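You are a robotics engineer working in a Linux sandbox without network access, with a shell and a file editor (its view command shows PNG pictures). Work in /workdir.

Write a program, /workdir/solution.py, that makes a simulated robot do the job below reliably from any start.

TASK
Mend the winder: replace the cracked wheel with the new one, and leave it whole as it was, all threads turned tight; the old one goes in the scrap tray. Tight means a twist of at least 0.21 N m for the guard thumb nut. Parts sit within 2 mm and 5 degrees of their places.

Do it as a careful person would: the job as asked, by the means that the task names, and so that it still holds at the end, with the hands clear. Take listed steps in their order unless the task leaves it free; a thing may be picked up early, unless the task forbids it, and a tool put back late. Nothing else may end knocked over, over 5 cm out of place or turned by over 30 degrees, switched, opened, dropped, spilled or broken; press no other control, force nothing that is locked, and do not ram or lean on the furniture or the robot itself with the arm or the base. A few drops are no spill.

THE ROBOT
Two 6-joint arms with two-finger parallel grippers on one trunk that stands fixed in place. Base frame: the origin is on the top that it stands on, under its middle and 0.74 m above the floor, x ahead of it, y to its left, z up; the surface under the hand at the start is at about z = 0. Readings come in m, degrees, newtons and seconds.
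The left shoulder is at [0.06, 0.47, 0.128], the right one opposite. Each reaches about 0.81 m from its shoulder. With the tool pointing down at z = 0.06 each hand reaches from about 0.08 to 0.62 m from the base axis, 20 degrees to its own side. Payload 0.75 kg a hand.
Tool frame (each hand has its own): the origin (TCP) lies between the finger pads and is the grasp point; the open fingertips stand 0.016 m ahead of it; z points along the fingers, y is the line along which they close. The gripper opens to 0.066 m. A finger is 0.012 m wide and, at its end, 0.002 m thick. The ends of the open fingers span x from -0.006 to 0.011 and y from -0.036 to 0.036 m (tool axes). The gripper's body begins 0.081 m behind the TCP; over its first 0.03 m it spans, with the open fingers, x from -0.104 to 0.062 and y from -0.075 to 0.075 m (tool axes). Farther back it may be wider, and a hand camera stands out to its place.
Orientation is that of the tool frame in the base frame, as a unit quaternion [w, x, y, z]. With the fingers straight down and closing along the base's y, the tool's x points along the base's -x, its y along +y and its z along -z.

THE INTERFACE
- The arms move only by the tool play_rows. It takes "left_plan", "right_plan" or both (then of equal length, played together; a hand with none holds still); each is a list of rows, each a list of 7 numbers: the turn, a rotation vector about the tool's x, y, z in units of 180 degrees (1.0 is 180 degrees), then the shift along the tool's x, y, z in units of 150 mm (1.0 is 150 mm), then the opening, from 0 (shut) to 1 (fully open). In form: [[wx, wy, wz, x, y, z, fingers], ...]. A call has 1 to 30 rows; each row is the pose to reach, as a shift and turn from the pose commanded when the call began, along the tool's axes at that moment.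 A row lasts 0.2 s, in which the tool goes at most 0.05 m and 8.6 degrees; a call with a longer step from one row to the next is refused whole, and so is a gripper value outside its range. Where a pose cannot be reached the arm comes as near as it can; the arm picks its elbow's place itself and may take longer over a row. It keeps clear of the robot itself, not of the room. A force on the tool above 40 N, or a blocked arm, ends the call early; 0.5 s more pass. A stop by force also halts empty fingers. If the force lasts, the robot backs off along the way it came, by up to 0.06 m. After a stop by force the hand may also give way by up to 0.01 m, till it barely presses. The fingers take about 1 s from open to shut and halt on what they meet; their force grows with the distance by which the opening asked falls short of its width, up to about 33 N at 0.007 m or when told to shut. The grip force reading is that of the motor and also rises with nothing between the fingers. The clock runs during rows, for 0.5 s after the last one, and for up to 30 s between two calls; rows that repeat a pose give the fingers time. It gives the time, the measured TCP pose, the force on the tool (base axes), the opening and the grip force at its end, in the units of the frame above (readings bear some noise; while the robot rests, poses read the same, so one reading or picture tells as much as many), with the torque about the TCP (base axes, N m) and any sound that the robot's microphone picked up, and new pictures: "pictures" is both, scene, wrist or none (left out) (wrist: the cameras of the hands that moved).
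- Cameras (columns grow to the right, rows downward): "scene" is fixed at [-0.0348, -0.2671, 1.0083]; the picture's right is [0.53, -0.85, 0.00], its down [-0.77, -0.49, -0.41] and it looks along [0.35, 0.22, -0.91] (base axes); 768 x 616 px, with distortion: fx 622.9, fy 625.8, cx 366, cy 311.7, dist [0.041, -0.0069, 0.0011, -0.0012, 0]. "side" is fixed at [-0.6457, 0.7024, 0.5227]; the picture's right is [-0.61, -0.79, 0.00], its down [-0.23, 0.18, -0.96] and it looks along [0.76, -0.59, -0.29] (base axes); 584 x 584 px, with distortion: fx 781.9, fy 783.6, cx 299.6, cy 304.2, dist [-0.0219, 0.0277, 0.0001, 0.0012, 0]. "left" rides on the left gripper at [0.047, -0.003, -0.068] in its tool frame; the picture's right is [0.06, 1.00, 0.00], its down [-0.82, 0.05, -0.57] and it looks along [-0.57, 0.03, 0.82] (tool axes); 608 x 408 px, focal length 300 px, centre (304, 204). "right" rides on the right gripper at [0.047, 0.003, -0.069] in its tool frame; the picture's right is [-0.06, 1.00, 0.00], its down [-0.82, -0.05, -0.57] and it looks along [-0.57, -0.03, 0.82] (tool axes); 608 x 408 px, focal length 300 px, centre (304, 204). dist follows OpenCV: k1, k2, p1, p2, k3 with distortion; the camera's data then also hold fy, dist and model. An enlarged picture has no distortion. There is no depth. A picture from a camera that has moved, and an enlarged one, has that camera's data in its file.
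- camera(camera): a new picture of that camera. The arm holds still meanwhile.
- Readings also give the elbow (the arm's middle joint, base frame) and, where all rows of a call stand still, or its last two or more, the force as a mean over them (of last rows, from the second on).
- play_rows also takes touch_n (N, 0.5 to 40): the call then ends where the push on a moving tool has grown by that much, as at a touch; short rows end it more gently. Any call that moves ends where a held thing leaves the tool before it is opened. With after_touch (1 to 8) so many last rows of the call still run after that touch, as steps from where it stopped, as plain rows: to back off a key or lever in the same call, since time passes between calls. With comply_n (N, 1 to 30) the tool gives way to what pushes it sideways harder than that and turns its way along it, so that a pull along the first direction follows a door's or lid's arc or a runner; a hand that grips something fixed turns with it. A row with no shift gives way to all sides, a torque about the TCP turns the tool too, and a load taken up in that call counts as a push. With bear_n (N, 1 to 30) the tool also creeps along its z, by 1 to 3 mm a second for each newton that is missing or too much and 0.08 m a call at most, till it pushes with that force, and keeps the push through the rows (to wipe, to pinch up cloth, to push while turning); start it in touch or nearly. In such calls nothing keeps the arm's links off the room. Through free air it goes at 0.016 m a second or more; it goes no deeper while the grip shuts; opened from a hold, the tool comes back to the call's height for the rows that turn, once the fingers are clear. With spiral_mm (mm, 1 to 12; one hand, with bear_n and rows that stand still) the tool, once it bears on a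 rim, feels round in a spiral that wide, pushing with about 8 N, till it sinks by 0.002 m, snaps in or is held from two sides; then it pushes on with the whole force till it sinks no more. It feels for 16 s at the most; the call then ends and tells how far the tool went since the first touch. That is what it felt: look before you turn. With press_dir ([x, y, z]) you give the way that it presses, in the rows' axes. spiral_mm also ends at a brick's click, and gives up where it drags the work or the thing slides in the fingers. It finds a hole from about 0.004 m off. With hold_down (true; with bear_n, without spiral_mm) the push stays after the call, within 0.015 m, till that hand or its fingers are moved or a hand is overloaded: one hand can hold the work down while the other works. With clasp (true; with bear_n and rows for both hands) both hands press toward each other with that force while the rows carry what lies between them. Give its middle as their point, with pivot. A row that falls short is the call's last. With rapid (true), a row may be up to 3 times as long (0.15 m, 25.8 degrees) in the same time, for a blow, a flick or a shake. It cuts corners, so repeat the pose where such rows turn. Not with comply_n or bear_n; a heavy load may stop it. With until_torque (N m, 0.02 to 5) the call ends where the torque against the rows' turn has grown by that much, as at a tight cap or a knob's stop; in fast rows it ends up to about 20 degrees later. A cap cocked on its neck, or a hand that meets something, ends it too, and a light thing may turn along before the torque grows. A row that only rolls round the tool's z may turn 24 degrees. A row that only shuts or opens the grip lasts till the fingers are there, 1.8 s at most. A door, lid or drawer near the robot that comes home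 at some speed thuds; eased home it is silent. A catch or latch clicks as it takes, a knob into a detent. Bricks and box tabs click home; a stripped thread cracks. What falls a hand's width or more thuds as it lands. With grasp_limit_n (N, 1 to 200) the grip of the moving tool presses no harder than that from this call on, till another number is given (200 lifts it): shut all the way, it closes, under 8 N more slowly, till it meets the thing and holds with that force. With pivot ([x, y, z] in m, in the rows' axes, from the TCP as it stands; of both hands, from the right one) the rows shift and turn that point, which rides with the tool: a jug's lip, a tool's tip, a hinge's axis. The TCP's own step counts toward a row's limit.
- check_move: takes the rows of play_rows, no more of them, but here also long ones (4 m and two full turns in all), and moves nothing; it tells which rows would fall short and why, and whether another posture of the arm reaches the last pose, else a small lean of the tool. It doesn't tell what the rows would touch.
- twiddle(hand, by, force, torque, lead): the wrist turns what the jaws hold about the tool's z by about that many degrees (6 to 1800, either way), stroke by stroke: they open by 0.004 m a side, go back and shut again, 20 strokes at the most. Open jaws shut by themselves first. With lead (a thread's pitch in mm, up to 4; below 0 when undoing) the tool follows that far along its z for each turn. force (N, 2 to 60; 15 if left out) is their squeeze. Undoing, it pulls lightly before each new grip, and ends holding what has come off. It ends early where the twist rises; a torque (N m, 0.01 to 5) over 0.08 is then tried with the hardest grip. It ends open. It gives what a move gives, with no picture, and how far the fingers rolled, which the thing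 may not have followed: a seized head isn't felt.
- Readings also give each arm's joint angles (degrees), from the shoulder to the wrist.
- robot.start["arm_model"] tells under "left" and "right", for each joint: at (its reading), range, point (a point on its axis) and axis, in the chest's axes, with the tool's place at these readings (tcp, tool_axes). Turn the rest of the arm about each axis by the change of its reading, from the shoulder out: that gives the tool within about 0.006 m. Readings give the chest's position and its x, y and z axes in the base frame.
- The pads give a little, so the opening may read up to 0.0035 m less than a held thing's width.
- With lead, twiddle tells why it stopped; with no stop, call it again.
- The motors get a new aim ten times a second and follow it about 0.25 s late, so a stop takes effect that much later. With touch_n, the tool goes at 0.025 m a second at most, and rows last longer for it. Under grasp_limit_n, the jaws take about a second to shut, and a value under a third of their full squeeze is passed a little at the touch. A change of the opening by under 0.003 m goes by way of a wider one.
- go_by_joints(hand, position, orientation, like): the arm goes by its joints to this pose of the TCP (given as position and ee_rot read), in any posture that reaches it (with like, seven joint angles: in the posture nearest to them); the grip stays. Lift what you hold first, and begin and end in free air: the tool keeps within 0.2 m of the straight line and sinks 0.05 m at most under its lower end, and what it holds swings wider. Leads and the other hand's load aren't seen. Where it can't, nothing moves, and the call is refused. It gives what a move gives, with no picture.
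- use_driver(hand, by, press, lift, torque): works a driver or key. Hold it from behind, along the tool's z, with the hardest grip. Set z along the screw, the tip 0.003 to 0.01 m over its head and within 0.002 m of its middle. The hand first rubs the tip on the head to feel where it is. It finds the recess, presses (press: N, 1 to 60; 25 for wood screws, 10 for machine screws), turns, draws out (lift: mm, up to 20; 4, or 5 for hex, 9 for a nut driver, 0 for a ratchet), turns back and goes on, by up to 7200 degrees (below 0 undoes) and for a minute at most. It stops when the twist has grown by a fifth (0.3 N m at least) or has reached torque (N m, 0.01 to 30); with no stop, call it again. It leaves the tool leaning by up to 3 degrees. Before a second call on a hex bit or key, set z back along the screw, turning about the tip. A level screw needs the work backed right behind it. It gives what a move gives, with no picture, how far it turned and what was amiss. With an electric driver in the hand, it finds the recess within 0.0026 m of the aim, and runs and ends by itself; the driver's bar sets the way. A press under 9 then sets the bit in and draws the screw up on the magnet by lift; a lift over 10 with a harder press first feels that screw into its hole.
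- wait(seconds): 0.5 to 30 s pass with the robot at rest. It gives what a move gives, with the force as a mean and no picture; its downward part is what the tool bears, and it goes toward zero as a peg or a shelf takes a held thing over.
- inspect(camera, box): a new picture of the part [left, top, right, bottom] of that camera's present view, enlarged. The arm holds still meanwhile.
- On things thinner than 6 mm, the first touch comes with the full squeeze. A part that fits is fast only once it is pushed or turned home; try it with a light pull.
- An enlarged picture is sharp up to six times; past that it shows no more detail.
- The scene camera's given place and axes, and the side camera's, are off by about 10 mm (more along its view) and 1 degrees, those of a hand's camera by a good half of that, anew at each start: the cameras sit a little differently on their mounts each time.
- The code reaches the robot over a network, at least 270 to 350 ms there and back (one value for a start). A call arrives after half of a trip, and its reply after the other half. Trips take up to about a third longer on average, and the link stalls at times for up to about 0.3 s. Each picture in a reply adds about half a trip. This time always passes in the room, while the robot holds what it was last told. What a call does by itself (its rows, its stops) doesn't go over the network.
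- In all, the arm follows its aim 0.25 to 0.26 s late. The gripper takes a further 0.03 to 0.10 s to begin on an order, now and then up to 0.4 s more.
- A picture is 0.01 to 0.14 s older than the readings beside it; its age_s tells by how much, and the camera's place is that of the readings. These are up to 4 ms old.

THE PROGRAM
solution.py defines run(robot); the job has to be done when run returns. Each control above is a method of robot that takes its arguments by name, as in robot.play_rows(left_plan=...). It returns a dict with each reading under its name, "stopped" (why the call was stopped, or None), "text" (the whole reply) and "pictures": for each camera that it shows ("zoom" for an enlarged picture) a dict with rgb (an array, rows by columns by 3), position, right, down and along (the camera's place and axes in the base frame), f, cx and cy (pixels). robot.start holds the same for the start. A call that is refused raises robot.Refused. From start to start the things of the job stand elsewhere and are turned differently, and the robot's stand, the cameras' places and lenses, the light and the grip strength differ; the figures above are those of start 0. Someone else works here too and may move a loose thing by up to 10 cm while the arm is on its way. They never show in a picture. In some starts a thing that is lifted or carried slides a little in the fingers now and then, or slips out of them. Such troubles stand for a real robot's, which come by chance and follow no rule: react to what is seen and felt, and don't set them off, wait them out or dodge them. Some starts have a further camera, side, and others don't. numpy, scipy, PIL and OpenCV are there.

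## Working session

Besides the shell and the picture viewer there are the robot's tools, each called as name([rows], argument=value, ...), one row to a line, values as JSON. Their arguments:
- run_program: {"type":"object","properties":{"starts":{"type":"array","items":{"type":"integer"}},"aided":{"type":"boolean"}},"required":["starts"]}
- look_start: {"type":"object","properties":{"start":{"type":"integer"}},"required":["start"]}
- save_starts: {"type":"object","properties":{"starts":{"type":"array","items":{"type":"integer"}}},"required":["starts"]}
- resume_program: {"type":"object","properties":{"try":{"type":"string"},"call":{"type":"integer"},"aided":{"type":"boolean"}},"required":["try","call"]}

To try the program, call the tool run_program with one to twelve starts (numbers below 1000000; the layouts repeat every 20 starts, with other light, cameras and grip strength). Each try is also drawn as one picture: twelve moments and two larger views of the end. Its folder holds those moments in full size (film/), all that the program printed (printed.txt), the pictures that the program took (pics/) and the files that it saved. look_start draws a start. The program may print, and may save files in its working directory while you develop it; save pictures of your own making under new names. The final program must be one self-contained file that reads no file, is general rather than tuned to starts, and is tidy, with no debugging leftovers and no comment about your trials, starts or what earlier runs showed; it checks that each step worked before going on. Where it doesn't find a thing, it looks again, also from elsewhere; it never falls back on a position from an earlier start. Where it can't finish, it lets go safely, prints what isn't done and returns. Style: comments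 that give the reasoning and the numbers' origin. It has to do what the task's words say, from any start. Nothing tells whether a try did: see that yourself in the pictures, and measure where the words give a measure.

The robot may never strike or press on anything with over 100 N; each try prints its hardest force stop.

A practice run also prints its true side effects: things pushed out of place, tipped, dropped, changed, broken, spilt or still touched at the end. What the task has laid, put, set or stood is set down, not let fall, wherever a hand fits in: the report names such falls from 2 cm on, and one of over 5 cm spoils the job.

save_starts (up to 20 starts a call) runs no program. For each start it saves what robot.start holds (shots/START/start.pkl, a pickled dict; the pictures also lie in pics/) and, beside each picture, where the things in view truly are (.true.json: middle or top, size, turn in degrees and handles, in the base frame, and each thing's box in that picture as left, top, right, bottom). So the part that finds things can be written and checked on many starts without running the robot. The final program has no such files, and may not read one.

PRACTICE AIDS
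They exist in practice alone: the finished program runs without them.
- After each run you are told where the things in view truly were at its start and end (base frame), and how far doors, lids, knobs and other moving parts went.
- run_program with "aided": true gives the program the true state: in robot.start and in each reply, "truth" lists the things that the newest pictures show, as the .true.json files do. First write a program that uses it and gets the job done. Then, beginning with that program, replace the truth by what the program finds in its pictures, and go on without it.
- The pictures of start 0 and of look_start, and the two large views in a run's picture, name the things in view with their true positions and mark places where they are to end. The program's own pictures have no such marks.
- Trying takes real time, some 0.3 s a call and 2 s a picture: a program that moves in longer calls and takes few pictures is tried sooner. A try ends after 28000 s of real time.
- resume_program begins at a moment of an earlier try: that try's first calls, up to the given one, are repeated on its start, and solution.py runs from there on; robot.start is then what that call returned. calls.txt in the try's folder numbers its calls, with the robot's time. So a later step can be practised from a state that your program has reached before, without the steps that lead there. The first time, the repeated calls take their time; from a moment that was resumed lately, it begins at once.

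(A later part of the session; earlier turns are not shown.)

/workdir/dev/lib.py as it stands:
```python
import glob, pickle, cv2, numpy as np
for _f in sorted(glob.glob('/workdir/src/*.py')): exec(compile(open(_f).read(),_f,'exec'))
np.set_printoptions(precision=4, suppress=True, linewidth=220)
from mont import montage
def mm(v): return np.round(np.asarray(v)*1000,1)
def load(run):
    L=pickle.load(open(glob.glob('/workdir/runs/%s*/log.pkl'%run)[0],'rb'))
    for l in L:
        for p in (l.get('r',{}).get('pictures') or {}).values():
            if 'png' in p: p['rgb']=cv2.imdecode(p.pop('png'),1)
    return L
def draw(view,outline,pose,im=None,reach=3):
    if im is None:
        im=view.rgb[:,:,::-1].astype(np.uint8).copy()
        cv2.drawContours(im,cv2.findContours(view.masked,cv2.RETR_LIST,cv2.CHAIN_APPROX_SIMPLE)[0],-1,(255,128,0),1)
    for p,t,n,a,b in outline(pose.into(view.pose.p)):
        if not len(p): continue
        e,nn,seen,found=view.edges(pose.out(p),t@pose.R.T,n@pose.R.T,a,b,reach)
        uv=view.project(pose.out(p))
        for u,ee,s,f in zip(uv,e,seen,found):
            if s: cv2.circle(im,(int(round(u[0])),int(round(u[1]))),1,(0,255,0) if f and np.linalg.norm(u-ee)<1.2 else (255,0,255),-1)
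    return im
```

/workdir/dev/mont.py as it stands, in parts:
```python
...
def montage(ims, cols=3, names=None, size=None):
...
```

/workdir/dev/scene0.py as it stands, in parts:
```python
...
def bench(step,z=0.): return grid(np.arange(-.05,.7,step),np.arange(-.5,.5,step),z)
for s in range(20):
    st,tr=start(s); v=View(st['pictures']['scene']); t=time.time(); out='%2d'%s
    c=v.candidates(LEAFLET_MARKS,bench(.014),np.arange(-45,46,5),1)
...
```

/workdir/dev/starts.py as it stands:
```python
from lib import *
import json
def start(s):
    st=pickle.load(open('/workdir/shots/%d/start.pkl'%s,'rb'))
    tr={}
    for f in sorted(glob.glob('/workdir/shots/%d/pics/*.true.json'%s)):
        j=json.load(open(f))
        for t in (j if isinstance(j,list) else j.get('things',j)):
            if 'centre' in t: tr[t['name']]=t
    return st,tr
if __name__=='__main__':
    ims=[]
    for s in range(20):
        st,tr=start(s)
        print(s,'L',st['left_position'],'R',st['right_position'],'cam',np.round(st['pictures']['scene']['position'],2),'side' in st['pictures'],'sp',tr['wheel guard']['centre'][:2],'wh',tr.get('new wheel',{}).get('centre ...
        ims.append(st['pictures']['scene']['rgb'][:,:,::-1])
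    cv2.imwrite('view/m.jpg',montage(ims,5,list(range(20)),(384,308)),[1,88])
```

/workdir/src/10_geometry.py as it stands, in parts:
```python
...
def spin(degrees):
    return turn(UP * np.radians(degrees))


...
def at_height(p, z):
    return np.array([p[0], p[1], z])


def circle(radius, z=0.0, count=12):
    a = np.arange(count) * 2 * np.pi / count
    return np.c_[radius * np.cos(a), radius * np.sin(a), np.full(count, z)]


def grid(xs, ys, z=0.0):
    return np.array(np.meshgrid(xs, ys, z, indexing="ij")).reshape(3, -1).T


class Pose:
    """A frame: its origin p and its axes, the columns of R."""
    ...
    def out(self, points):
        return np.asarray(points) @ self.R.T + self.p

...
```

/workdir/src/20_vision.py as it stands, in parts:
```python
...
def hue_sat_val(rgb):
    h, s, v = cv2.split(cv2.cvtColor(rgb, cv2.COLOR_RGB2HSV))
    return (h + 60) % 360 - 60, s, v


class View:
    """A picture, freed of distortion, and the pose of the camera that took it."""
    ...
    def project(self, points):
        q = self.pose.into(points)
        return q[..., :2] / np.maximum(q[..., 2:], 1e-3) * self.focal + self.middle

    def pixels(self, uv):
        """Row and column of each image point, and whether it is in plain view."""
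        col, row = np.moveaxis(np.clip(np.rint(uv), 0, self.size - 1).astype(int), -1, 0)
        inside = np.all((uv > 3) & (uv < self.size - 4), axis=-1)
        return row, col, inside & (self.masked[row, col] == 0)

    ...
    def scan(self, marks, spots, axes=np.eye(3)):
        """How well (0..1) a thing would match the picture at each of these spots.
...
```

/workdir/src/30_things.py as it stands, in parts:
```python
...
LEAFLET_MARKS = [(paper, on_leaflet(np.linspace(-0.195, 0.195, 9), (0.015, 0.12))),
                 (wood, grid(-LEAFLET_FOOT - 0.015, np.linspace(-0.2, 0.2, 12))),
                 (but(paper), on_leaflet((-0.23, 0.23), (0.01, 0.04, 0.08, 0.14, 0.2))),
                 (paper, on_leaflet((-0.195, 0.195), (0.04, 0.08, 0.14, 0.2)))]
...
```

run_program(starts=[21,23,24,25,26,28,30,31,33,34,37,39], aided=true)

```text
start 21: the program ran to its end; ended at 15 s after 9 calls; force stops 0; side effects: none; picture: runs/012_start21/film.png
truly, at the start (base frame, m): new wheel middle [0.414, 0.244, 0.007], turned 178.0 degrees; wheel guard middle [0.295, -0.02, 0.059], turned -90.0 degrees; guard thumb nut middle [0.295, -0.02, 0.079], turned -90.0 degrees; scrap tray top [0.275, -0.26, 0.004], turned -90.0 degrees; leaflet middle [0.473, -0.075, 0.133], turned -84.0 degrees; scrap tray middle [0.275, -0.26, 0.013], turned -90.0 degrees
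truly, at the end (base frame, m): new wheel middle [0.414, 0.244, 0.007], turned 178.0 degrees; wheel guard middle [0.295, -0.02, 0.059], turned -90.0 degrees; guard thumb nut middle [0.295, -0.02, 0.079], turned -90.0 degrees; scrap tray top [0.275, -0.26, 0.004], turned -90.0 degrees; scrap tray middle [0.275, -0.26, 0.013], turned -90.0 degrees; flask cup middle [0.615, -0.56, 0.232], turned -90.0 degrees; vacuum flask middle [0.615, -0.56, 0.127], turned -90.0 degrees
left False [ 46.8  -2.8 -69.1] None
right True [ 52.5  -0.7 -69.2] None

start 23: the program ran to its end; ended at 14 s after 9 calls; force stops 0; side effects: none; picture: runs/012_start23/film.png
truly, at the start (base frame, m): new wheel middle [0.318, 0.226, 0.007], turned 122.0 degrees; wheel guard middle [0.245, 0.08, 0.059], turned -90.0 degrees; guard thumb nut middle [0.245, 0.08, 0.079], turned -90.0 degrees; scrap tray top [0.225, -0.16, 0.004], turned -90.0 degrees; leaflet middle [0.499, 0.126, 0.133], turned -81.0 degrees; scrap tray middle [0.225, -0.16, 0.013], turned -90.0 degrees; flask cup middle [0.565, -0.46, 0.232], turned -90.0 degrees
truly, at the end (base frame, m): new wheel middle [0.318, 0.226, 0.007], turned 122.0 degrees; wheel guard middle [0.245, 0.08, 0.059], turned -90.0 degrees; guard thumb nut middle [0.245, 0.08, 0.079], turned -90.0 degrees; scrap tray top [0.225, -0.16, 0.004], turned -90.0 degrees; flask cup middle [0.565, -0.46, 0.232], turned -90.0 degrees; vacuum flask middle [0.565, -0.46, 0.127], turned -90.0 degrees; scrap tray middle [0.225, -0.16, 0.013], turned -90.0 degrees
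left True [ 53.3   2.5 -78.3] None
right False [ 46.3   2.8 -68.7] None

start 24: the program ran to its end; ended at 14 s after 9 calls; force stops 0; side effects: none; picture: runs/012_start24/film.png
truly, at the start (base frame, m): new wheel middle [0.169, 0.259, 0.007], turned -157.0 degrees; wheel guard middle [0.145, -0.02, 0.059], turned -90.0 degrees; guard thumb nut middle [0.145, -0.02, 0.079], turned -90.0 degrees; scrap tray top [0.125, -0.26, 0.004], turned -90.0 degrees; leaflet middle [0.369, 0.083, 0.133], turned -78.0 degrees; scrap tray middle [0.125, -0.26, 0.013], turned -90.0 degrees; flask cup middle [0.465, -0.56, 0.232], turned -90.0 degrees
truly, at the end (base frame, m): new wheel middle [0.169, 0.259, 0.007], turned -157.0 degrees; wheel guard middle [0.145, -0.02, 0.059], turned -90.0 degrees; guard thumb nut middle [0.145, -0.02, 0.079], turned -90.0 degrees; scrap tray top [0.125, -0.26, 0.004], turned -90.0 degrees; flask cup middle [0.465, -0.56, 0.232], turned -90.0 degrees; vacuum flask middle [0.465, -0.56, 0.127], turned -90.0 degrees; calculator middle [0.415, 0.52, 0.01], turned -100.0 degrees; scrap tray middle [0.125, -0.26, 0.013], turned -90.0 degrees; leaflet middle [0.369, 0.083, 0.133], turned -78.0 degrees
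left True [ 58.5   1.6 -78.5] None
right False [ 47.4   3.3 -68.7] None

start 25: the program ran to its end; ended at 15 s after 9 calls; force stops 0; side effects: none; picture: runs/012_start25/film.png
truly, at the start (base frame, m): new wheel middle [0.158, 0.1, 0.007], turned 173.0 degrees; wheel guard middle [0.295, 0.03, 0.059], turned -90.0 degrees; guard thumb nut middle [0.295, 0.03, 0.079], turned -90.0 degrees; scrap tray top [0.275, -0.21, 0.004], turned -90.0 degrees; scrap tray middle [0.275, -0.21, 0.013], turned -90.0 degrees; leaflet middle [0.513, -0.011, 0.133], turned -76.0 degrees
truly, at the end (base frame, m): new wheel middle [0.158, 0.1, 0.007], turned 173.0 degrees; wheel guard middle [0.295, 0.03, 0.059], turned -90.0 degrees; guard thumb nut middle [0.295, 0.03, 0.079], turned -90.0 degrees; scrap tray top [0.275, -0.21, 0.004], turned -90.0 degrees; scrap tray middle [0.275, -0.21, 0.013], turned -90.0 degrees; flask cup middle [0.615, -0.51, 0.232], turned -90.0 degrees; vacuum flask middle [0.615, -0.51, 0.127], turned -90.0 degrees
left True [ 47.5  -3.7 -65.2] None
right True [ 47.9  -3.  -76.7] None

start 26: the program ran to its end; ended at 13 s after 9 calls; force stops 0; side effects: none; picture: runs/012_start26/film.png
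truly, at the start (base frame, m): new wheel middle [0.317, -0.029, 0.007], turned -109.0 degrees; wheel guard middle [0.195, 0.03, 0.059], turned -90.0 degrees; guard thumb nut middle [0.195, 0.03, 0.079], turned -90.0 degrees; scrap tray top [0.175, -0.21, 0.004], turned -90.0 degrees; scrap tray middle [0.175, -0.21, 0.013], turned -90.0 degrees; leaflet middle [0.475, 0.009, 0.133], turned -89.0 degrees; flask cup middle [0.515, -0.51, 0.232], turned -90.0 degrees; vacuum flask middle [0.515, -0.51, 0.127], turned -90.0 degrees
truly, at the end (base frame, m): new wheel middle [0.317, -0.029, 0.007], turned -109.0 degrees; wheel guard middle [0.195, 0.03, 0.059], turned -90.0 degrees; guard thumb nut middle [0.195, 0.03, 0.079], turned -90.0 degrees; scrap tray top [0.175, -0.21, 0.004], turned -90.0 degrees; flask cup middle [0.515, -0.51, 0.232], turned -90.0 degrees; vacuum flask middle [0.515, -0.51, 0.127], turned -90.0 degrees; scrap tray middle [0.175, -0.21, 0.013], turned -90.0 degrees; calculator middle [0.465, 0.57, 0.01], turned -100.0 degrees
left True [ 50.   -3.4 -82. ] None
right True [ 39.4   2.8 -71.8] None

start 28: the program ran to its end; ended at 15 s after 9 calls; force stops 0; side effects: none; picture: runs/012_start28/film.png
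truly, at the start (base frame, m): new wheel middle [0.171, 0.244, 0.007], turned 51.0 degrees; wheel guard middle [0.145, 0.03, 0.059], turned -90.0 degrees; guard thumb nut middle [0.145, 0.03, 0.079], turned -90.0 degrees; scrap tray top [0.125, -0.21, 0.004], turned -90.0 degrees; leaflet middle [0.374, -0.009, 0.133], turned -83.0 degrees; scrap tray middle [0.125, -0.21, 0.013], turned -90.0 degrees; calculator middle [0.415, 0.57, 0.01], turned -100.0 degrees; flask cup middle [0.465, -0.51, 0.232], turned -90.0 degrees
truly, at the end (base frame, m): new wheel middle [0.171, 0.244, 0.007], turned 51.0 degrees; wheel guard middle [0.145, 0.03, 0.059], turned -90.0 degrees; guard thumb nut middle [0.145, 0.03, 0.079], turned -90.0 degrees; scrap tray top [0.125, -0.21, 0.004], turned -90.0 degrees; flask cup middle [0.465, -0.51, 0.232], turned -90.0 degrees; vacuum flask middle [0.465, -0.51, 0.127], turned -90.0 degrees; calculator middle [0.415, 0.57, 0.01], turned -100.0 degrees; scrap tray middle [0.125, -0.21, 0.013], turned -90.0 degrees
left True [ 43.5  -7.7 -69.2] None
right True [ 56.1   1.3 -79.9] None

start 30: the program ran to its end; ended at 14 s after 9 calls; force stops 0; side effects: none; picture: runs/012_start30/film.png
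truly, at the start (base frame, m): new wheel middle [0.151, -0.029, 0.007], turned 154.0 degrees; wheel guard middle [0.245, 0.03, 0.059], turned -90.0 degrees; guard thumb nut middle [0.245, 0.03, 0.079], turned -90.0 degrees; scrap tray top [0.225, -0.21, 0.004], turned -90.0 degrees; leaflet middle [0.504, -0.057, 0.133], turned -91.0 degrees; scrap tray middle [0.225, -0.21, 0.013], turned -90.0 degrees; flask cup middle [0.565, -0.51, 0.232], turned -90.0 degrees; vacuum flask middle [0.565, -0.51, 0.127], turned -90.0 degrees
truly, at the end (base frame, m): new wheel middle [0.151, -0.029, 0.007], turned 154.0 degrees; wheel guard middle [0.245, 0.03, 0.059], turned -90.0 degrees; guard thumb nut middle [0.245, 0.03, 0.079], turned -90.0 degrees; scrap tray top [0.225, -0.21, 0.004], turned -90.0 degrees; flask cup middle [0.565, -0.51, 0.232], turned -90.0 degrees; scrap tray middle [0.225, -0.21, 0.013], turned -90.0 degrees; vacuum flask middle [0.565, -0.51, 0.127], turned -90.0 degrees; calculator middle [0.515, 0.57, 0.01], turned -100.0 degrees
left True [ 34.7  -2.  -62.7] None
right True [ 51.    4.4 -70.7] None

start 31: the program ran to its end; ended at 16 s after 9 calls; force stops 0; side effects: none; picture: runs/012_start31/film.png
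truly, at the start (base frame, m): new wheel middle [0.234, 0.3, 0.007], turned -132.0 degrees; wheel guard middle [0.245, -0.02, 0.059], turned -90.0 degrees; guard thumb nut middle [0.245, -0.02, 0.079], turned -90.0 degrees; scrap tray top [0.225, -0.26, 0.004], turned -90.0 degrees; scrap tray middle [0.225, -0.26, 0.013], turned -90.0 degrees; leaflet middle [0.512, 0.096, 0.133], turned -95.0 degrees
truly, at the end (base frame, m): new wheel middle [0.234, 0.3, 0.007], turned -132.0 degrees; wheel guard middle [0.245, -0.02, 0.059], turned -90.0 degrees; guard thumb nut middle [0.245, -0.02, 0.079], turned -90.0 degrees; scrap tray top [0.225, -0.26, 0.004], turned -90.0 degrees; scrap tray middle [0.225, -0.26, 0.013], turned -90.0 degrees; flask cup middle [0.565, -0.56, 0.232], turned -90.0 degrees; vacuum flask middle [0.565, -0.56, 0.127], turned -90.0 degrees; calculator middle [0.515, 0.52, 0.01], turned -100.0 degrees
left True [ 41.   -5.2 -64.4] None
right True [ 43.9   7.2 -74.4] None

start 33: the program ran to its end; ended at 14 s after 9 calls; force stops 0; side effects: none; picture: runs/012_start33/film.png
truly, at the start (base frame, m): new wheel middle [0.182, 0.314, 0.007], turned 111.0 degrees; wheel guard middle [0.195, 0.03, 0.059], turned -90.0 degrees; guard thumb nut middle [0.195, 0.03, 0.079], turned -90.0 degrees; scrap tray top [0.175, -0.21, 0.004], turned -90.0 degrees; leaflet middle [0.404, 0.014, 0.133], turned -79.0 degrees; scrap tray middle [0.175, -0.21, 0.013], turned -90.0 degrees
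truly, at the end (base frame, m): new wheel middle [0.182, 0.314, 0.007], turned 111.0 degrees; wheel guard middle [0.195, 0.03, 0.059], turned -90.0 degrees; guard thumb nut middle [0.195, 0.03, 0.079], turned -90.0 degrees; scrap tray top [0.175, -0.21, 0.004], turned -90.0 degrees; flask cup middle [0.515, -0.51, 0.232], turned -90.0 degrees; vacuum flask middle [0.515, -0.51, 0.127], turned -90.0 degrees; scrap tray middle [0.175, -0.21, 0.013], turned -90.0 degrees; calculator middle [0.465, 0.57, 0.01], turned -100.0 degrees
left True [ 49.3  -4.6 -72.5] None
right True [ 44.2   4.  -73. ] None

start 34: the program ran to its end; ended at 15 s after 9 calls; force stops 0; side effects: none; picture: runs/012_start34/film.png
truly, at the start (base frame, m): new wheel middle [0.125, 0.104, 0.007], turned -17.0 degrees; wheel guard middle [0.245, -0.07, 0.059], turned -90.0 degrees; guard thumb nut middle [0.245, -0.07, 0.079], turned -90.0 degrees; scrap tray top [0.225, -0.31, 0.004], turned -90.0 degrees; leaflet middle [0.484, 0.017, 0.133], turned -86.0 degrees; scrap tray middle [0.225, -0.31, 0.013], turned -90.0 degrees; flask cup middle [0.565, -0.61, 0.232], turned -90.0 degrees
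truly, at the end (base frame, m): new wheel middle [0.125, 0.104, 0.007], turned -17.0 degrees; wheel guard middle [0.245, -0.07, 0.059], turned -90.0 degrees; guard thumb nut middle [0.245, -0.07, 0.079], turned -90.0 degrees; scrap tray top [0.225, -0.31, 0.004], turned -90.0 degrees; scrap tray middle [0.225, -0.31, 0.013], turned -90.0 degrees; flask cup middle [0.565, -0.61, 0.232], turned -90.0 degrees; calculator middle [0.515, 0.47, 0.01], turned -100.0 degrees; vacuum flask middle [0.565, -0.61, 0.127], turned -90.0 degrees
left True [ 50.4   1.5 -68.4] None
right True [ 47.8   3.6 -73.8] None

start 37: the program ran to its end; ended at 14 s after 9 calls; force stops 0; side effects: none; picture: runs/012_start37/film.png
truly, at the start (base frame, m): new wheel middle [0.289, 0.222, 0.007], turned -102.0 degrees; wheel guard middle [0.195, -0.02, 0.059], turned -90.0 degrees; guard thumb nut middle [0.195, -0.02, 0.079], turned -90.0 degrees; scrap tray top [0.175, -0.26, 0.004], turned -90.0 degrees; leaflet middle [0.371, -0.069, 0.133], turned -85.0 degrees; scrap tray middle [0.175, -0.26, 0.013], turned -90.0 degrees; flask cup middle [0.515, -0.56, 0.232], turned -90.0 degrees
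truly, at the end (base frame, m): new wheel middle [0.289, 0.222, 0.007], turned -102.0 degrees; wheel guard middle [0.195, -0.02, 0.059], turned -90.0 degrees; guard thumb nut middle [0.195, -0.02, 0.079], turned -90.0 degrees; scrap tray top [0.175, -0.26, 0.004], turned -90.0 degrees; flask cup middle [0.515, -0.56, 0.232], turned -90.0 degrees; scrap tray middle [0.175, -0.26, 0.013], turned -90.0 degrees; vacuum flask middle [0.515, -0.56, 0.127], turned -90.0 degrees; calculator middle [0.465, 0.52, 0.01], turned -100.0 degrees; leaflet middle [0.371, -0.069, 0.133], turned -85.0 degrees
left True [ 51.4  -2.2 -69.1] None
right True [ 44.    6.9 -58.8] None

start 39: the program ran to its end; ended at 14 s after 9 calls; force stops 0; side effects: none; picture: runs/012_start39/film.png
truly, at the start (base frame, m): new wheel middle [0.136, 0.145, 0.007], turned -34.0 degrees; wheel guard middle [0.195, -0.02, 0.059], turned -90.0 degrees; guard thumb nut middle [0.195, -0.02, 0.079], turned -90.0 degrees; scrap tray top [0.175, -0.26, 0.004], turned -90.0 degrees; leaflet middle [0.436, 0.078, 0.133], turned -92.0 degrees; scrap tray middle [0.175, -0.26, 0.013], turned -90.0 degrees; flask cup middle [0.515, -0.56, 0.232], turned -90.0 degrees; vacuum flask middle [0.515, -0.56, 0.127], turned -90.0 degrees
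truly, at the end (base frame, m): new wheel middle [0.136, 0.145, 0.007], turned -34.0 degrees; wheel guard middle [0.195, -0.02, 0.059], turned -90.0 degrees; guard thumb nut middle [0.195, -0.02, 0.079], turned -90.0 degrees; scrap tray top [0.175, -0.26, 0.004], turned -90.0 degrees; flask cup middle [0.515, -0.56, 0.232], turned -90.0 degrees; scrap tray middle [0.175, -0.26, 0.013], turned -90.0 degrees; vacuum flask middle [0.515, -0.56, 0.127], turned -90.0 degrees; calculator middle [0.465, 0.52, 0.01], turned -100.0 degrees
left True [ 43.7  -4.4 -65.5] None
right True [ 51.7   3.9 -71.3] None
```

```bash
cd /workdir; cat >> dev/starts.py <<'E'
def parked():
    for s in range(20):
        st,tr=start(s)
        if glob.glob('/workdir/runs/012_start%d'%(s+20)):
            yield s+20,load('012_start%d'%(s+20))[-1]['r']['pictures']['scene'],tr
        else: yield s,st['pictures']['scene'],tr
E
python3 - <<'E'
s=open('dev/scene0.py').read()
s=s.replace("for s in range(20):\n    st,tr=start(s); v=View(st['pictures']['scene'])","for s,pic,tr in parked():\n    v=View(pic)")
s+="cv2.imwrite('view/m.jpg',montage(ims,5,list(range(20)),(384,308)),[1,88])\n"
open('dev/scene0.py','w').write(s)
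E
python3 dev/scene0.py
```

```text
 0 leaf 0.94 0.47 [ 18. -13. -0.] -1.3 | W [0.87 0.61] 0.77 [12. -1. 0.] -1.1 | T [1. 0.65] 0.95 [-3. -7.] -1 | wh [0.78 0.28 0.25] [ 4. -1.] 3.3
21 leaf 0.98 0.53 [-19. 6. -4.] -0.1 | W [0.91 0.79] 0.77 [-21. 7. -0.] -0.1 | T [1. 0.65] 1.00 [0. 0.] 0 | wh [1. 0.23 0.2 ] [-1. -1.] 3.0
 2 leaf 0.93 0.54 [-11. 10. -2.] -0.8 | W [0.88 0.62] 0.68 [-15. 12. -0.] -0.8 | T [1. 0.62] 0.65 [-1. -4.] -0 | wh [0.92 0.24 0.23] [2. 1.] 3.0
23 leaf 0.89 0.74 [19. 12. 2.] -1.8 | W [0.86 0.61] 0.73 [11. 21. 0.] -1.5 | T [1. 1.] 1.00 [-6. -7.] -1 | wh [0.89 0.33 0.32] [ 5. -1.] 3.0
24 leaf 0.93 0.52 [-5. -5. 2.] 0.6 | W [0.95 0.72] 0.72 [-4. -9. -0.] 0.6 | T [1. 0.65] 0.65 [3. 5.] 0 | wh [1. 0.37 0.32] [-1. -2.] 2.9
25 leaf 0.87 0.60 [-21. -9. -2.] -1.1 | W [0.95 0.58] 0.59 [-24. -6. -0.] -0.8 | T [1. 0.65] 1.00 [-2. 7.] -1 | wh [1. 0.6] [6. 2.] 2.9
26 leaf 0.86 0.36 [-8. -1. -0.] -0.8 | W [0.96 0.55] 0.87 [-8. -4. 0.] -0.5 | T [1. 0.64] 1.00 [ 0. -1.] -0 | wh [0.93 0.22 0.21] [-0. -1.] 3.0
 7 leaf 0.97 0.57 [ 8. -6. -4.] 0.2 | W [0.88 0.58] 0.70 [ 1. -9. 0.] 0.6 | T [1. 0.65] 1.00 [3. 1.] 0 | wh [1. 0.28 0.22] [-1. -1.] 3.0
28 leaf 0.93 0.56 [ 6. 16. -2.] 0.5 | W [0.92 0.56] 0.71 [1. 9. 0.] 1.1 | T [1. 0.65] 0.65 [ 6. -2.] 1 | wh [0.95 0.55 0.26] [-4. 1.] 3.0
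 9 leaf 0.94 0.55 [ 2. -20. -4.] -0.3 | W [0.89 0.59] 0.66 [ -3. -20. 0.] -0.2 | T [1. 0.65] 0.97 [0. 2.] -0 | wh [0.69 0.32 0.24] [-1. -4.] 3.1
30 leaf 0.95 0.55 [ 8. -21. -1.] -0.7 | W [0.92 0.53] 0.78 [ 3. -19. 1.] -0.4 | T [1. 0.65] 1.00 [-1. -3.] -0 | wh [0.93 0.36] [-2. -0.] 3.0
31 leaf 0.91 0.59 [10. 15. -3.] -1.3 | W [0.95 0.59] 0.62 [ 4. 16. -0.] -1.3 | T [0.96 0.62] 1.00 [-3. 8.] -1 | wh [0.71 0.23 0.22] [ 6. -2.] 2.9
12 leaf 0.39 0.17 [105. -7. -0.] -48.8 | W [0.88 0.67] 0.77 [ 2. -10. -0.] 0.8 | T [1. 0.62] 0.93 [6. 6.] 1 | wh [0.89 0.21] [1. 3.] 3.3Traceback (most recent call last):
  File "/workdir/dev/scene0.py", line 8, in <module>
    L,sh=v.fit(leaflet_outline,c[0][0],(.02,.02,.005),(.5,.5,4),16)
                               ~^^^
IndexError: list index out of range
```

```bash
cd /workdir; python3 - <<'E'
import sys; sys.path.insert(0,'dev')
from starts import *
ims=[];names=[]
for s,pic,tr in parked():
    if s in (12,33,34,37,39,23):
        v=View(pic); L=Pose(at_height(tr['leaflet']['centre'],0),spin(tr['leaflet']['yaw']+90))
        im=v.rgb[:,:,::-1].astype(np.uint8).copy()
        print(s,[round(float(v.scan([m],L.p[None],L.R)[0]),2) for m in LEAFLET_MARKS])
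        for m in LEAFLET_MARKS:
            for u in v.project(L.out(m[1])): cv2.circle(im,tuple(np.rint(u).astype(int).tolist()),2,(0,255,0),-1)
        r,c,seen=v.pixels(v.project(L.out(LEAFLET_MARKS[0][1]))); print(np.round(np.median(np.array(hue_sat_val(v.rgb))[:,r,c][:,seen],1),2))
        ims.append(im); names.append(s)
cv2.imwrite('view/m.jpg',montage(ims,3,names,(576,462)),[1,88])
E
```

```text
23 [0.5, 1.0, 1.0, 0.99]
[ 42.07   0.42 147.5 ]
12 [0.7, 0.92, 1.0, 0.12]
[ 42.44   0.2  143.  ]
33 [0.02, 0.0, 0.5, 0.15]
[191.81   0.44 210.5 ]
34 [0.87, 0.81, 0.7, 0.5]
[ 48.49   0.15 207.5 ]
37 [0.92, 0.09, 0.9, 0.7]
[ 52.17   0.16 137.  ]
39 [0.83, 1.0, 1.0, 0.5]
[ 66.31   0.12 203.5 ]
```

View /workdir/view/m.jpg

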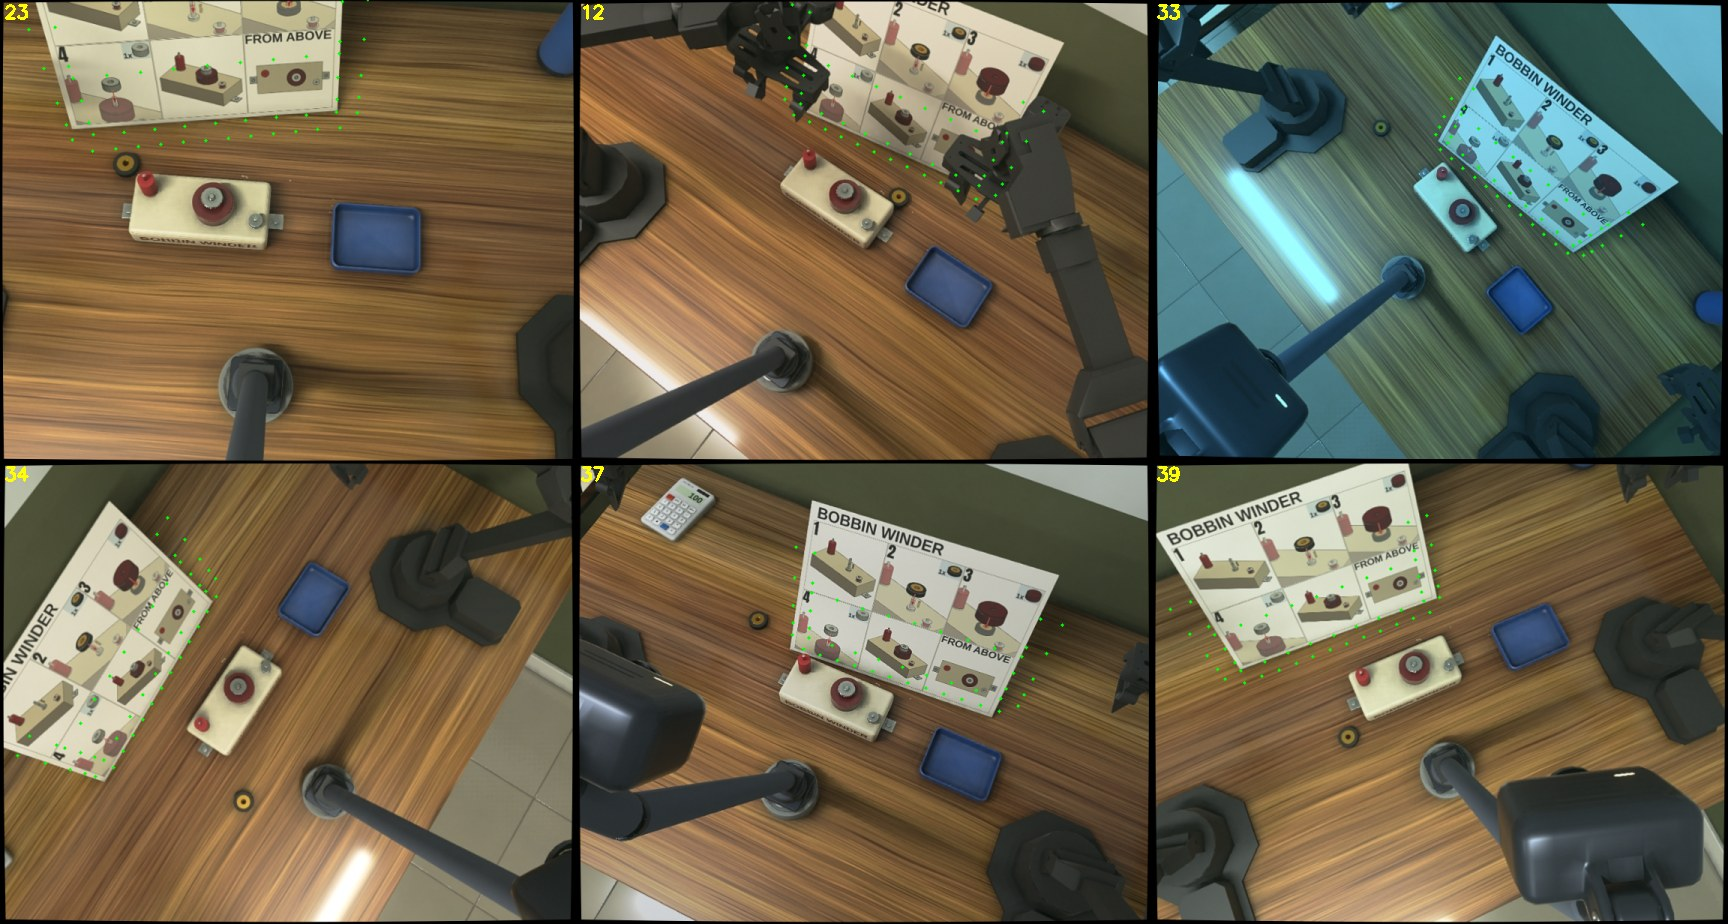

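save_starts(starts=[33,40,41,42,43,44,45,46,47,48,49,50,51,52,53,54,55,56,57,58])

```text
shots/33: start.pkl, pics/000_scene.true.json, pics/000_right.true.json, pics/000_left.true.json, pics/000_side.true.json
shots/40: start.pkl, pics/000_scene.true.json, pics/000_right.true.json, pics/000_left.true.json, pics/000_side.true.json
shots/41: start.pkl, pics/000_scene.true.json, pics/000_right.true.json, pics/000_left.true.json, pics/000_side.true.json
shots/42: start.pkl, pics/000_scene.true.json, pics/000_right.true.json, pics/000_left.true.json, pics/000_side.true.json
shots/43: start.pkl, pics/000_scene.true.json, pics/000_right.true.json, pics/000_left.true.json, pics/000_side.true.json
shots/44: start.pkl, pics/000_scene.true.json, pics/000_right.true.json, pics/000_left.true.json, pics/000_side.true.json
shots/45: start.pkl, pics/000_scene.true.json, pics/000_right.true.json, pics/000_left.true.json, pics/000_side.true.json
shots/46: start.pkl, pics/000_scene.true.json, pics/000_right.true.json, pics/000_left.true.json, pics/000_side.true.json
shots/47: start.pkl, pics/000_scene.true.json, pics/000_right.true.json, pics/000_left.true.json, pics/000_side.true.json
shots/48: start.pkl, pics/000_scene.true.json, pics/000_right.true.json, pics/000_left.true.json, pics/000_side.true.json
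shots/49: start.pkl, pics/000_scene.true.json, pics/000_right.true.json, pics/000_left.true.json, pics/000_side.true.json
shots/50: start.pkl, pics/000_scene.true.json, pics/000_right.true.json, pics/000_left.true.json, pics/000_side.true.json
shots/51: start.pkl, pics/000_scene.true.json, pics/000_right.true.json, pics/000_left.true.json, pics/000_side.true.json
shots/52: start.pkl, pics/000_scene.true.json, pics/000_right.true.json, pics/000_left.true.json, pics/000_side.true.json
shots/53: start.pkl, pics/000_scene.true.json, pics/000_right.true.json, pics/000_left.true.json, pics/000_side.true.json
shots/54: start.pkl, pics/000_scene.true.json, pics/000_right.true.json, pics/000_left.true.json, pics/000_side.true.json
shots/55: start.pkl, pics/000_scene.true.json, pics/000_right.true.json, pics/000_left.true.json, pics/000_side.true.json
shots/56: start.pkl, pics/000_scene.true.json, pics/000_right.true.json, pics/000_left.true.json, pics/000_side.true.json
shots/57: start.pkl, pics/000_scene.true.json, pics/000_right.true.json, pics/000_left.true.json, pics/000_side.true.json
shots/58: start.pkl, pics/000_scene.true.json, pics/000_right.true.json, pics/000_left.true.json, pics/000_side.true.json
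```

save_starts(starts=[60,61,62,63,64,65,66,67,68,69,70,71,72,73,74,75,76,77,78,79])

```text
shots/60: start.pkl, pics/000_scene.true.json, pics/000_right.true.json, pics/000_left.true.json, pics/000_side.true.json
shots/61: start.pkl, pics/000_scene.true.json, pics/000_right.true.json, pics/000_left.true.json, pics/000_side.true.json
shots/62: start.pkl, pics/000_scene.true.json, pics/000_right.true.json, pics/000_left.true.json, pics/000_side.true.json
shots/63: start.pkl, pics/000_scene.true.json, pics/000_right.true.json, pics/000_left.true.json, pics/000_side.true.json
shots/64: start.pkl, pics/000_scene.true.json, pics/000_right.true.json, pics/000_left.true.json, pics/000_side.true.json
shots/65: start.pkl, pics/000_scene.true.json, pics/000_right.true.json, pics/000_left.true.json, pics/000_side.true.json
shots/66: start.pkl, pics/000_scene.true.json, pics/000_right.true.json, pics/000_left.true.json, pics/000_side.true.json
shots/67: start.pkl, pics/000_scene.true.json, pics/000_right.true.json, pics/000_left.true.json, pics/000_side.true.json
shots/68: start.pkl, pics/000_scene.true.json, pics/000_right.true.json, pics/000_left.true.json, pics/000_side.true.json
shots/69: start.pkl, pics/000_scene.true.json, pics/000_right.true.json, pics/000_left.true.json, pics/000_side.true.json
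shots/70: start.pkl, pics/000_scene.true.json, pics/000_right.true.json, pics/000_left.true.json, pics/000_side.true.json
shots/71: start.pkl, pics/000_scene.true.json, pics/000_right.true.json, pics/000_left.true.json, pics/000_side.true.json
shots/72: start.pkl, pics/000_scene.true.json, pics/000_right.true.json, pics/000_left.true.json, pics/000_side.true.json
shots/73: start.pkl, pics/000_scene.true.json, pics/000_right.true.json, pics/000_left.true.json, pics/000_side.true.json
shots/74: start.pkl, pics/000_scene.true.json, pics/000_right.true.json, pics/000_left.true.json, pics/000_side.true.json
shots/75: start.pkl, pics/000_scene.true.json, pics/000_right.true.json, pics/000_left.true.json, pics/000_side.true.json
shots/76: start.pkl, pics/000_scene.true.json, pics/000_right.true.json, pics/000_left.true.json, pics/000_side.true.json
shots/77: start.pkl, pics/000_scene.true.json, pics/000_right.true.json, pics/000_left.true.json, pics/000_side.true.json
shots/78: start.pkl, pics/000_scene.true.json, pics/000_right.true.json, pics/000_left.true.json, pics/000_side.true.json
shots/79: start.pkl, pics/000_scene.true.json, pics/000_right.true.json, pics/000_left.true.json, pics/000_side.true.json
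```

```bash
cd /workdir; cat > dev/cast.py <<'E'
from starts import *
import os
S=sorted(int(d) for d in os.listdir('shots') if d.isdigit()); rows=[]
for s in S:
    st,tr=start(s)
    for cam in ('scene','left','right'):
        v=View(st['pictures'][cam]); pts=grid(np.arange(0.05,.45,.01),np.arange(-.4,.4,.01)) if cam=='scene' else grid(np.arange(0.1,.4,.005),np.arange(-.55,.55,.005))
        r,c,seen=v.pixels(v.project(pts)); px=v.rgb[r,c][seen]; m=np.median(px,0)
        rows.append((s,cam,m,np.log(m[0]/m[2]),np.log(m[1]**2/m[0]/m[2])))
for cam in ('scene','left','right'):
    R=[r for r in rows if r[1]==cam]
    print(cam,'R/B',np.round(np.percentile([r[3] for r in R],[0,5,25,50,75,95,100]),2),'G',np.round(np.percentile([r[4] for r in R],[0,5,25,50,75,95,100]),2),'bright',np.percentile([r[2][1] for r in R],[0,5,25,50,75,95,100]))
R=[r for r in rows if r[1]=='scene']
pick=[r[0] for r in sorted(R,key=lambda r:r[3])[:3]]+[r[0] for r in sorted(R,key=lambda r:-r[3])[:1]]+[r[0] for r in sorted(R,key=lambda r:r[2][1])[:1]]+[r[0] for r in sorted(R,key=lambda r:-r[2][1])[:1]]
ims=[];names=[]
for cam in ('scene','left','right'):
    for s in pick: ims.append(start(s)[0]['pictures'][cam]['rgb'][:,:,::-1]); names.append('%d %s'%(s,cam))
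cv2.imwrite('view/m.jpg',montage(ims,6,names,(304,220)),[1,88])
E
python3 dev/cast.py
```

```text
scene R/B [-0.15  0.58  0.68  0.72  0.76  0.81  0.86] G [0.02 0.11 0.14 0.17 0.18 0.21 0.39] bright [ 72.    75.    86.    90.    95.25 105.1  111.  ]
left R/B [0.17 0.33 0.67 0.73 0.77 0.84 0.88] G [0.04 0.08 0.14 0.17 0.21 0.26 0.29] bright [ 63.5    77.9    85.75   96.5   117.125 149.55  169.   ]
right R/B [0.17 0.3  0.65 0.73 0.77 0.84 0.9 ] G [0.07 0.09 0.13 0.19 0.23 0.28 0.32] bright [ 67.    75.85  84.    98.   120.25 153.3  216.  ]
```

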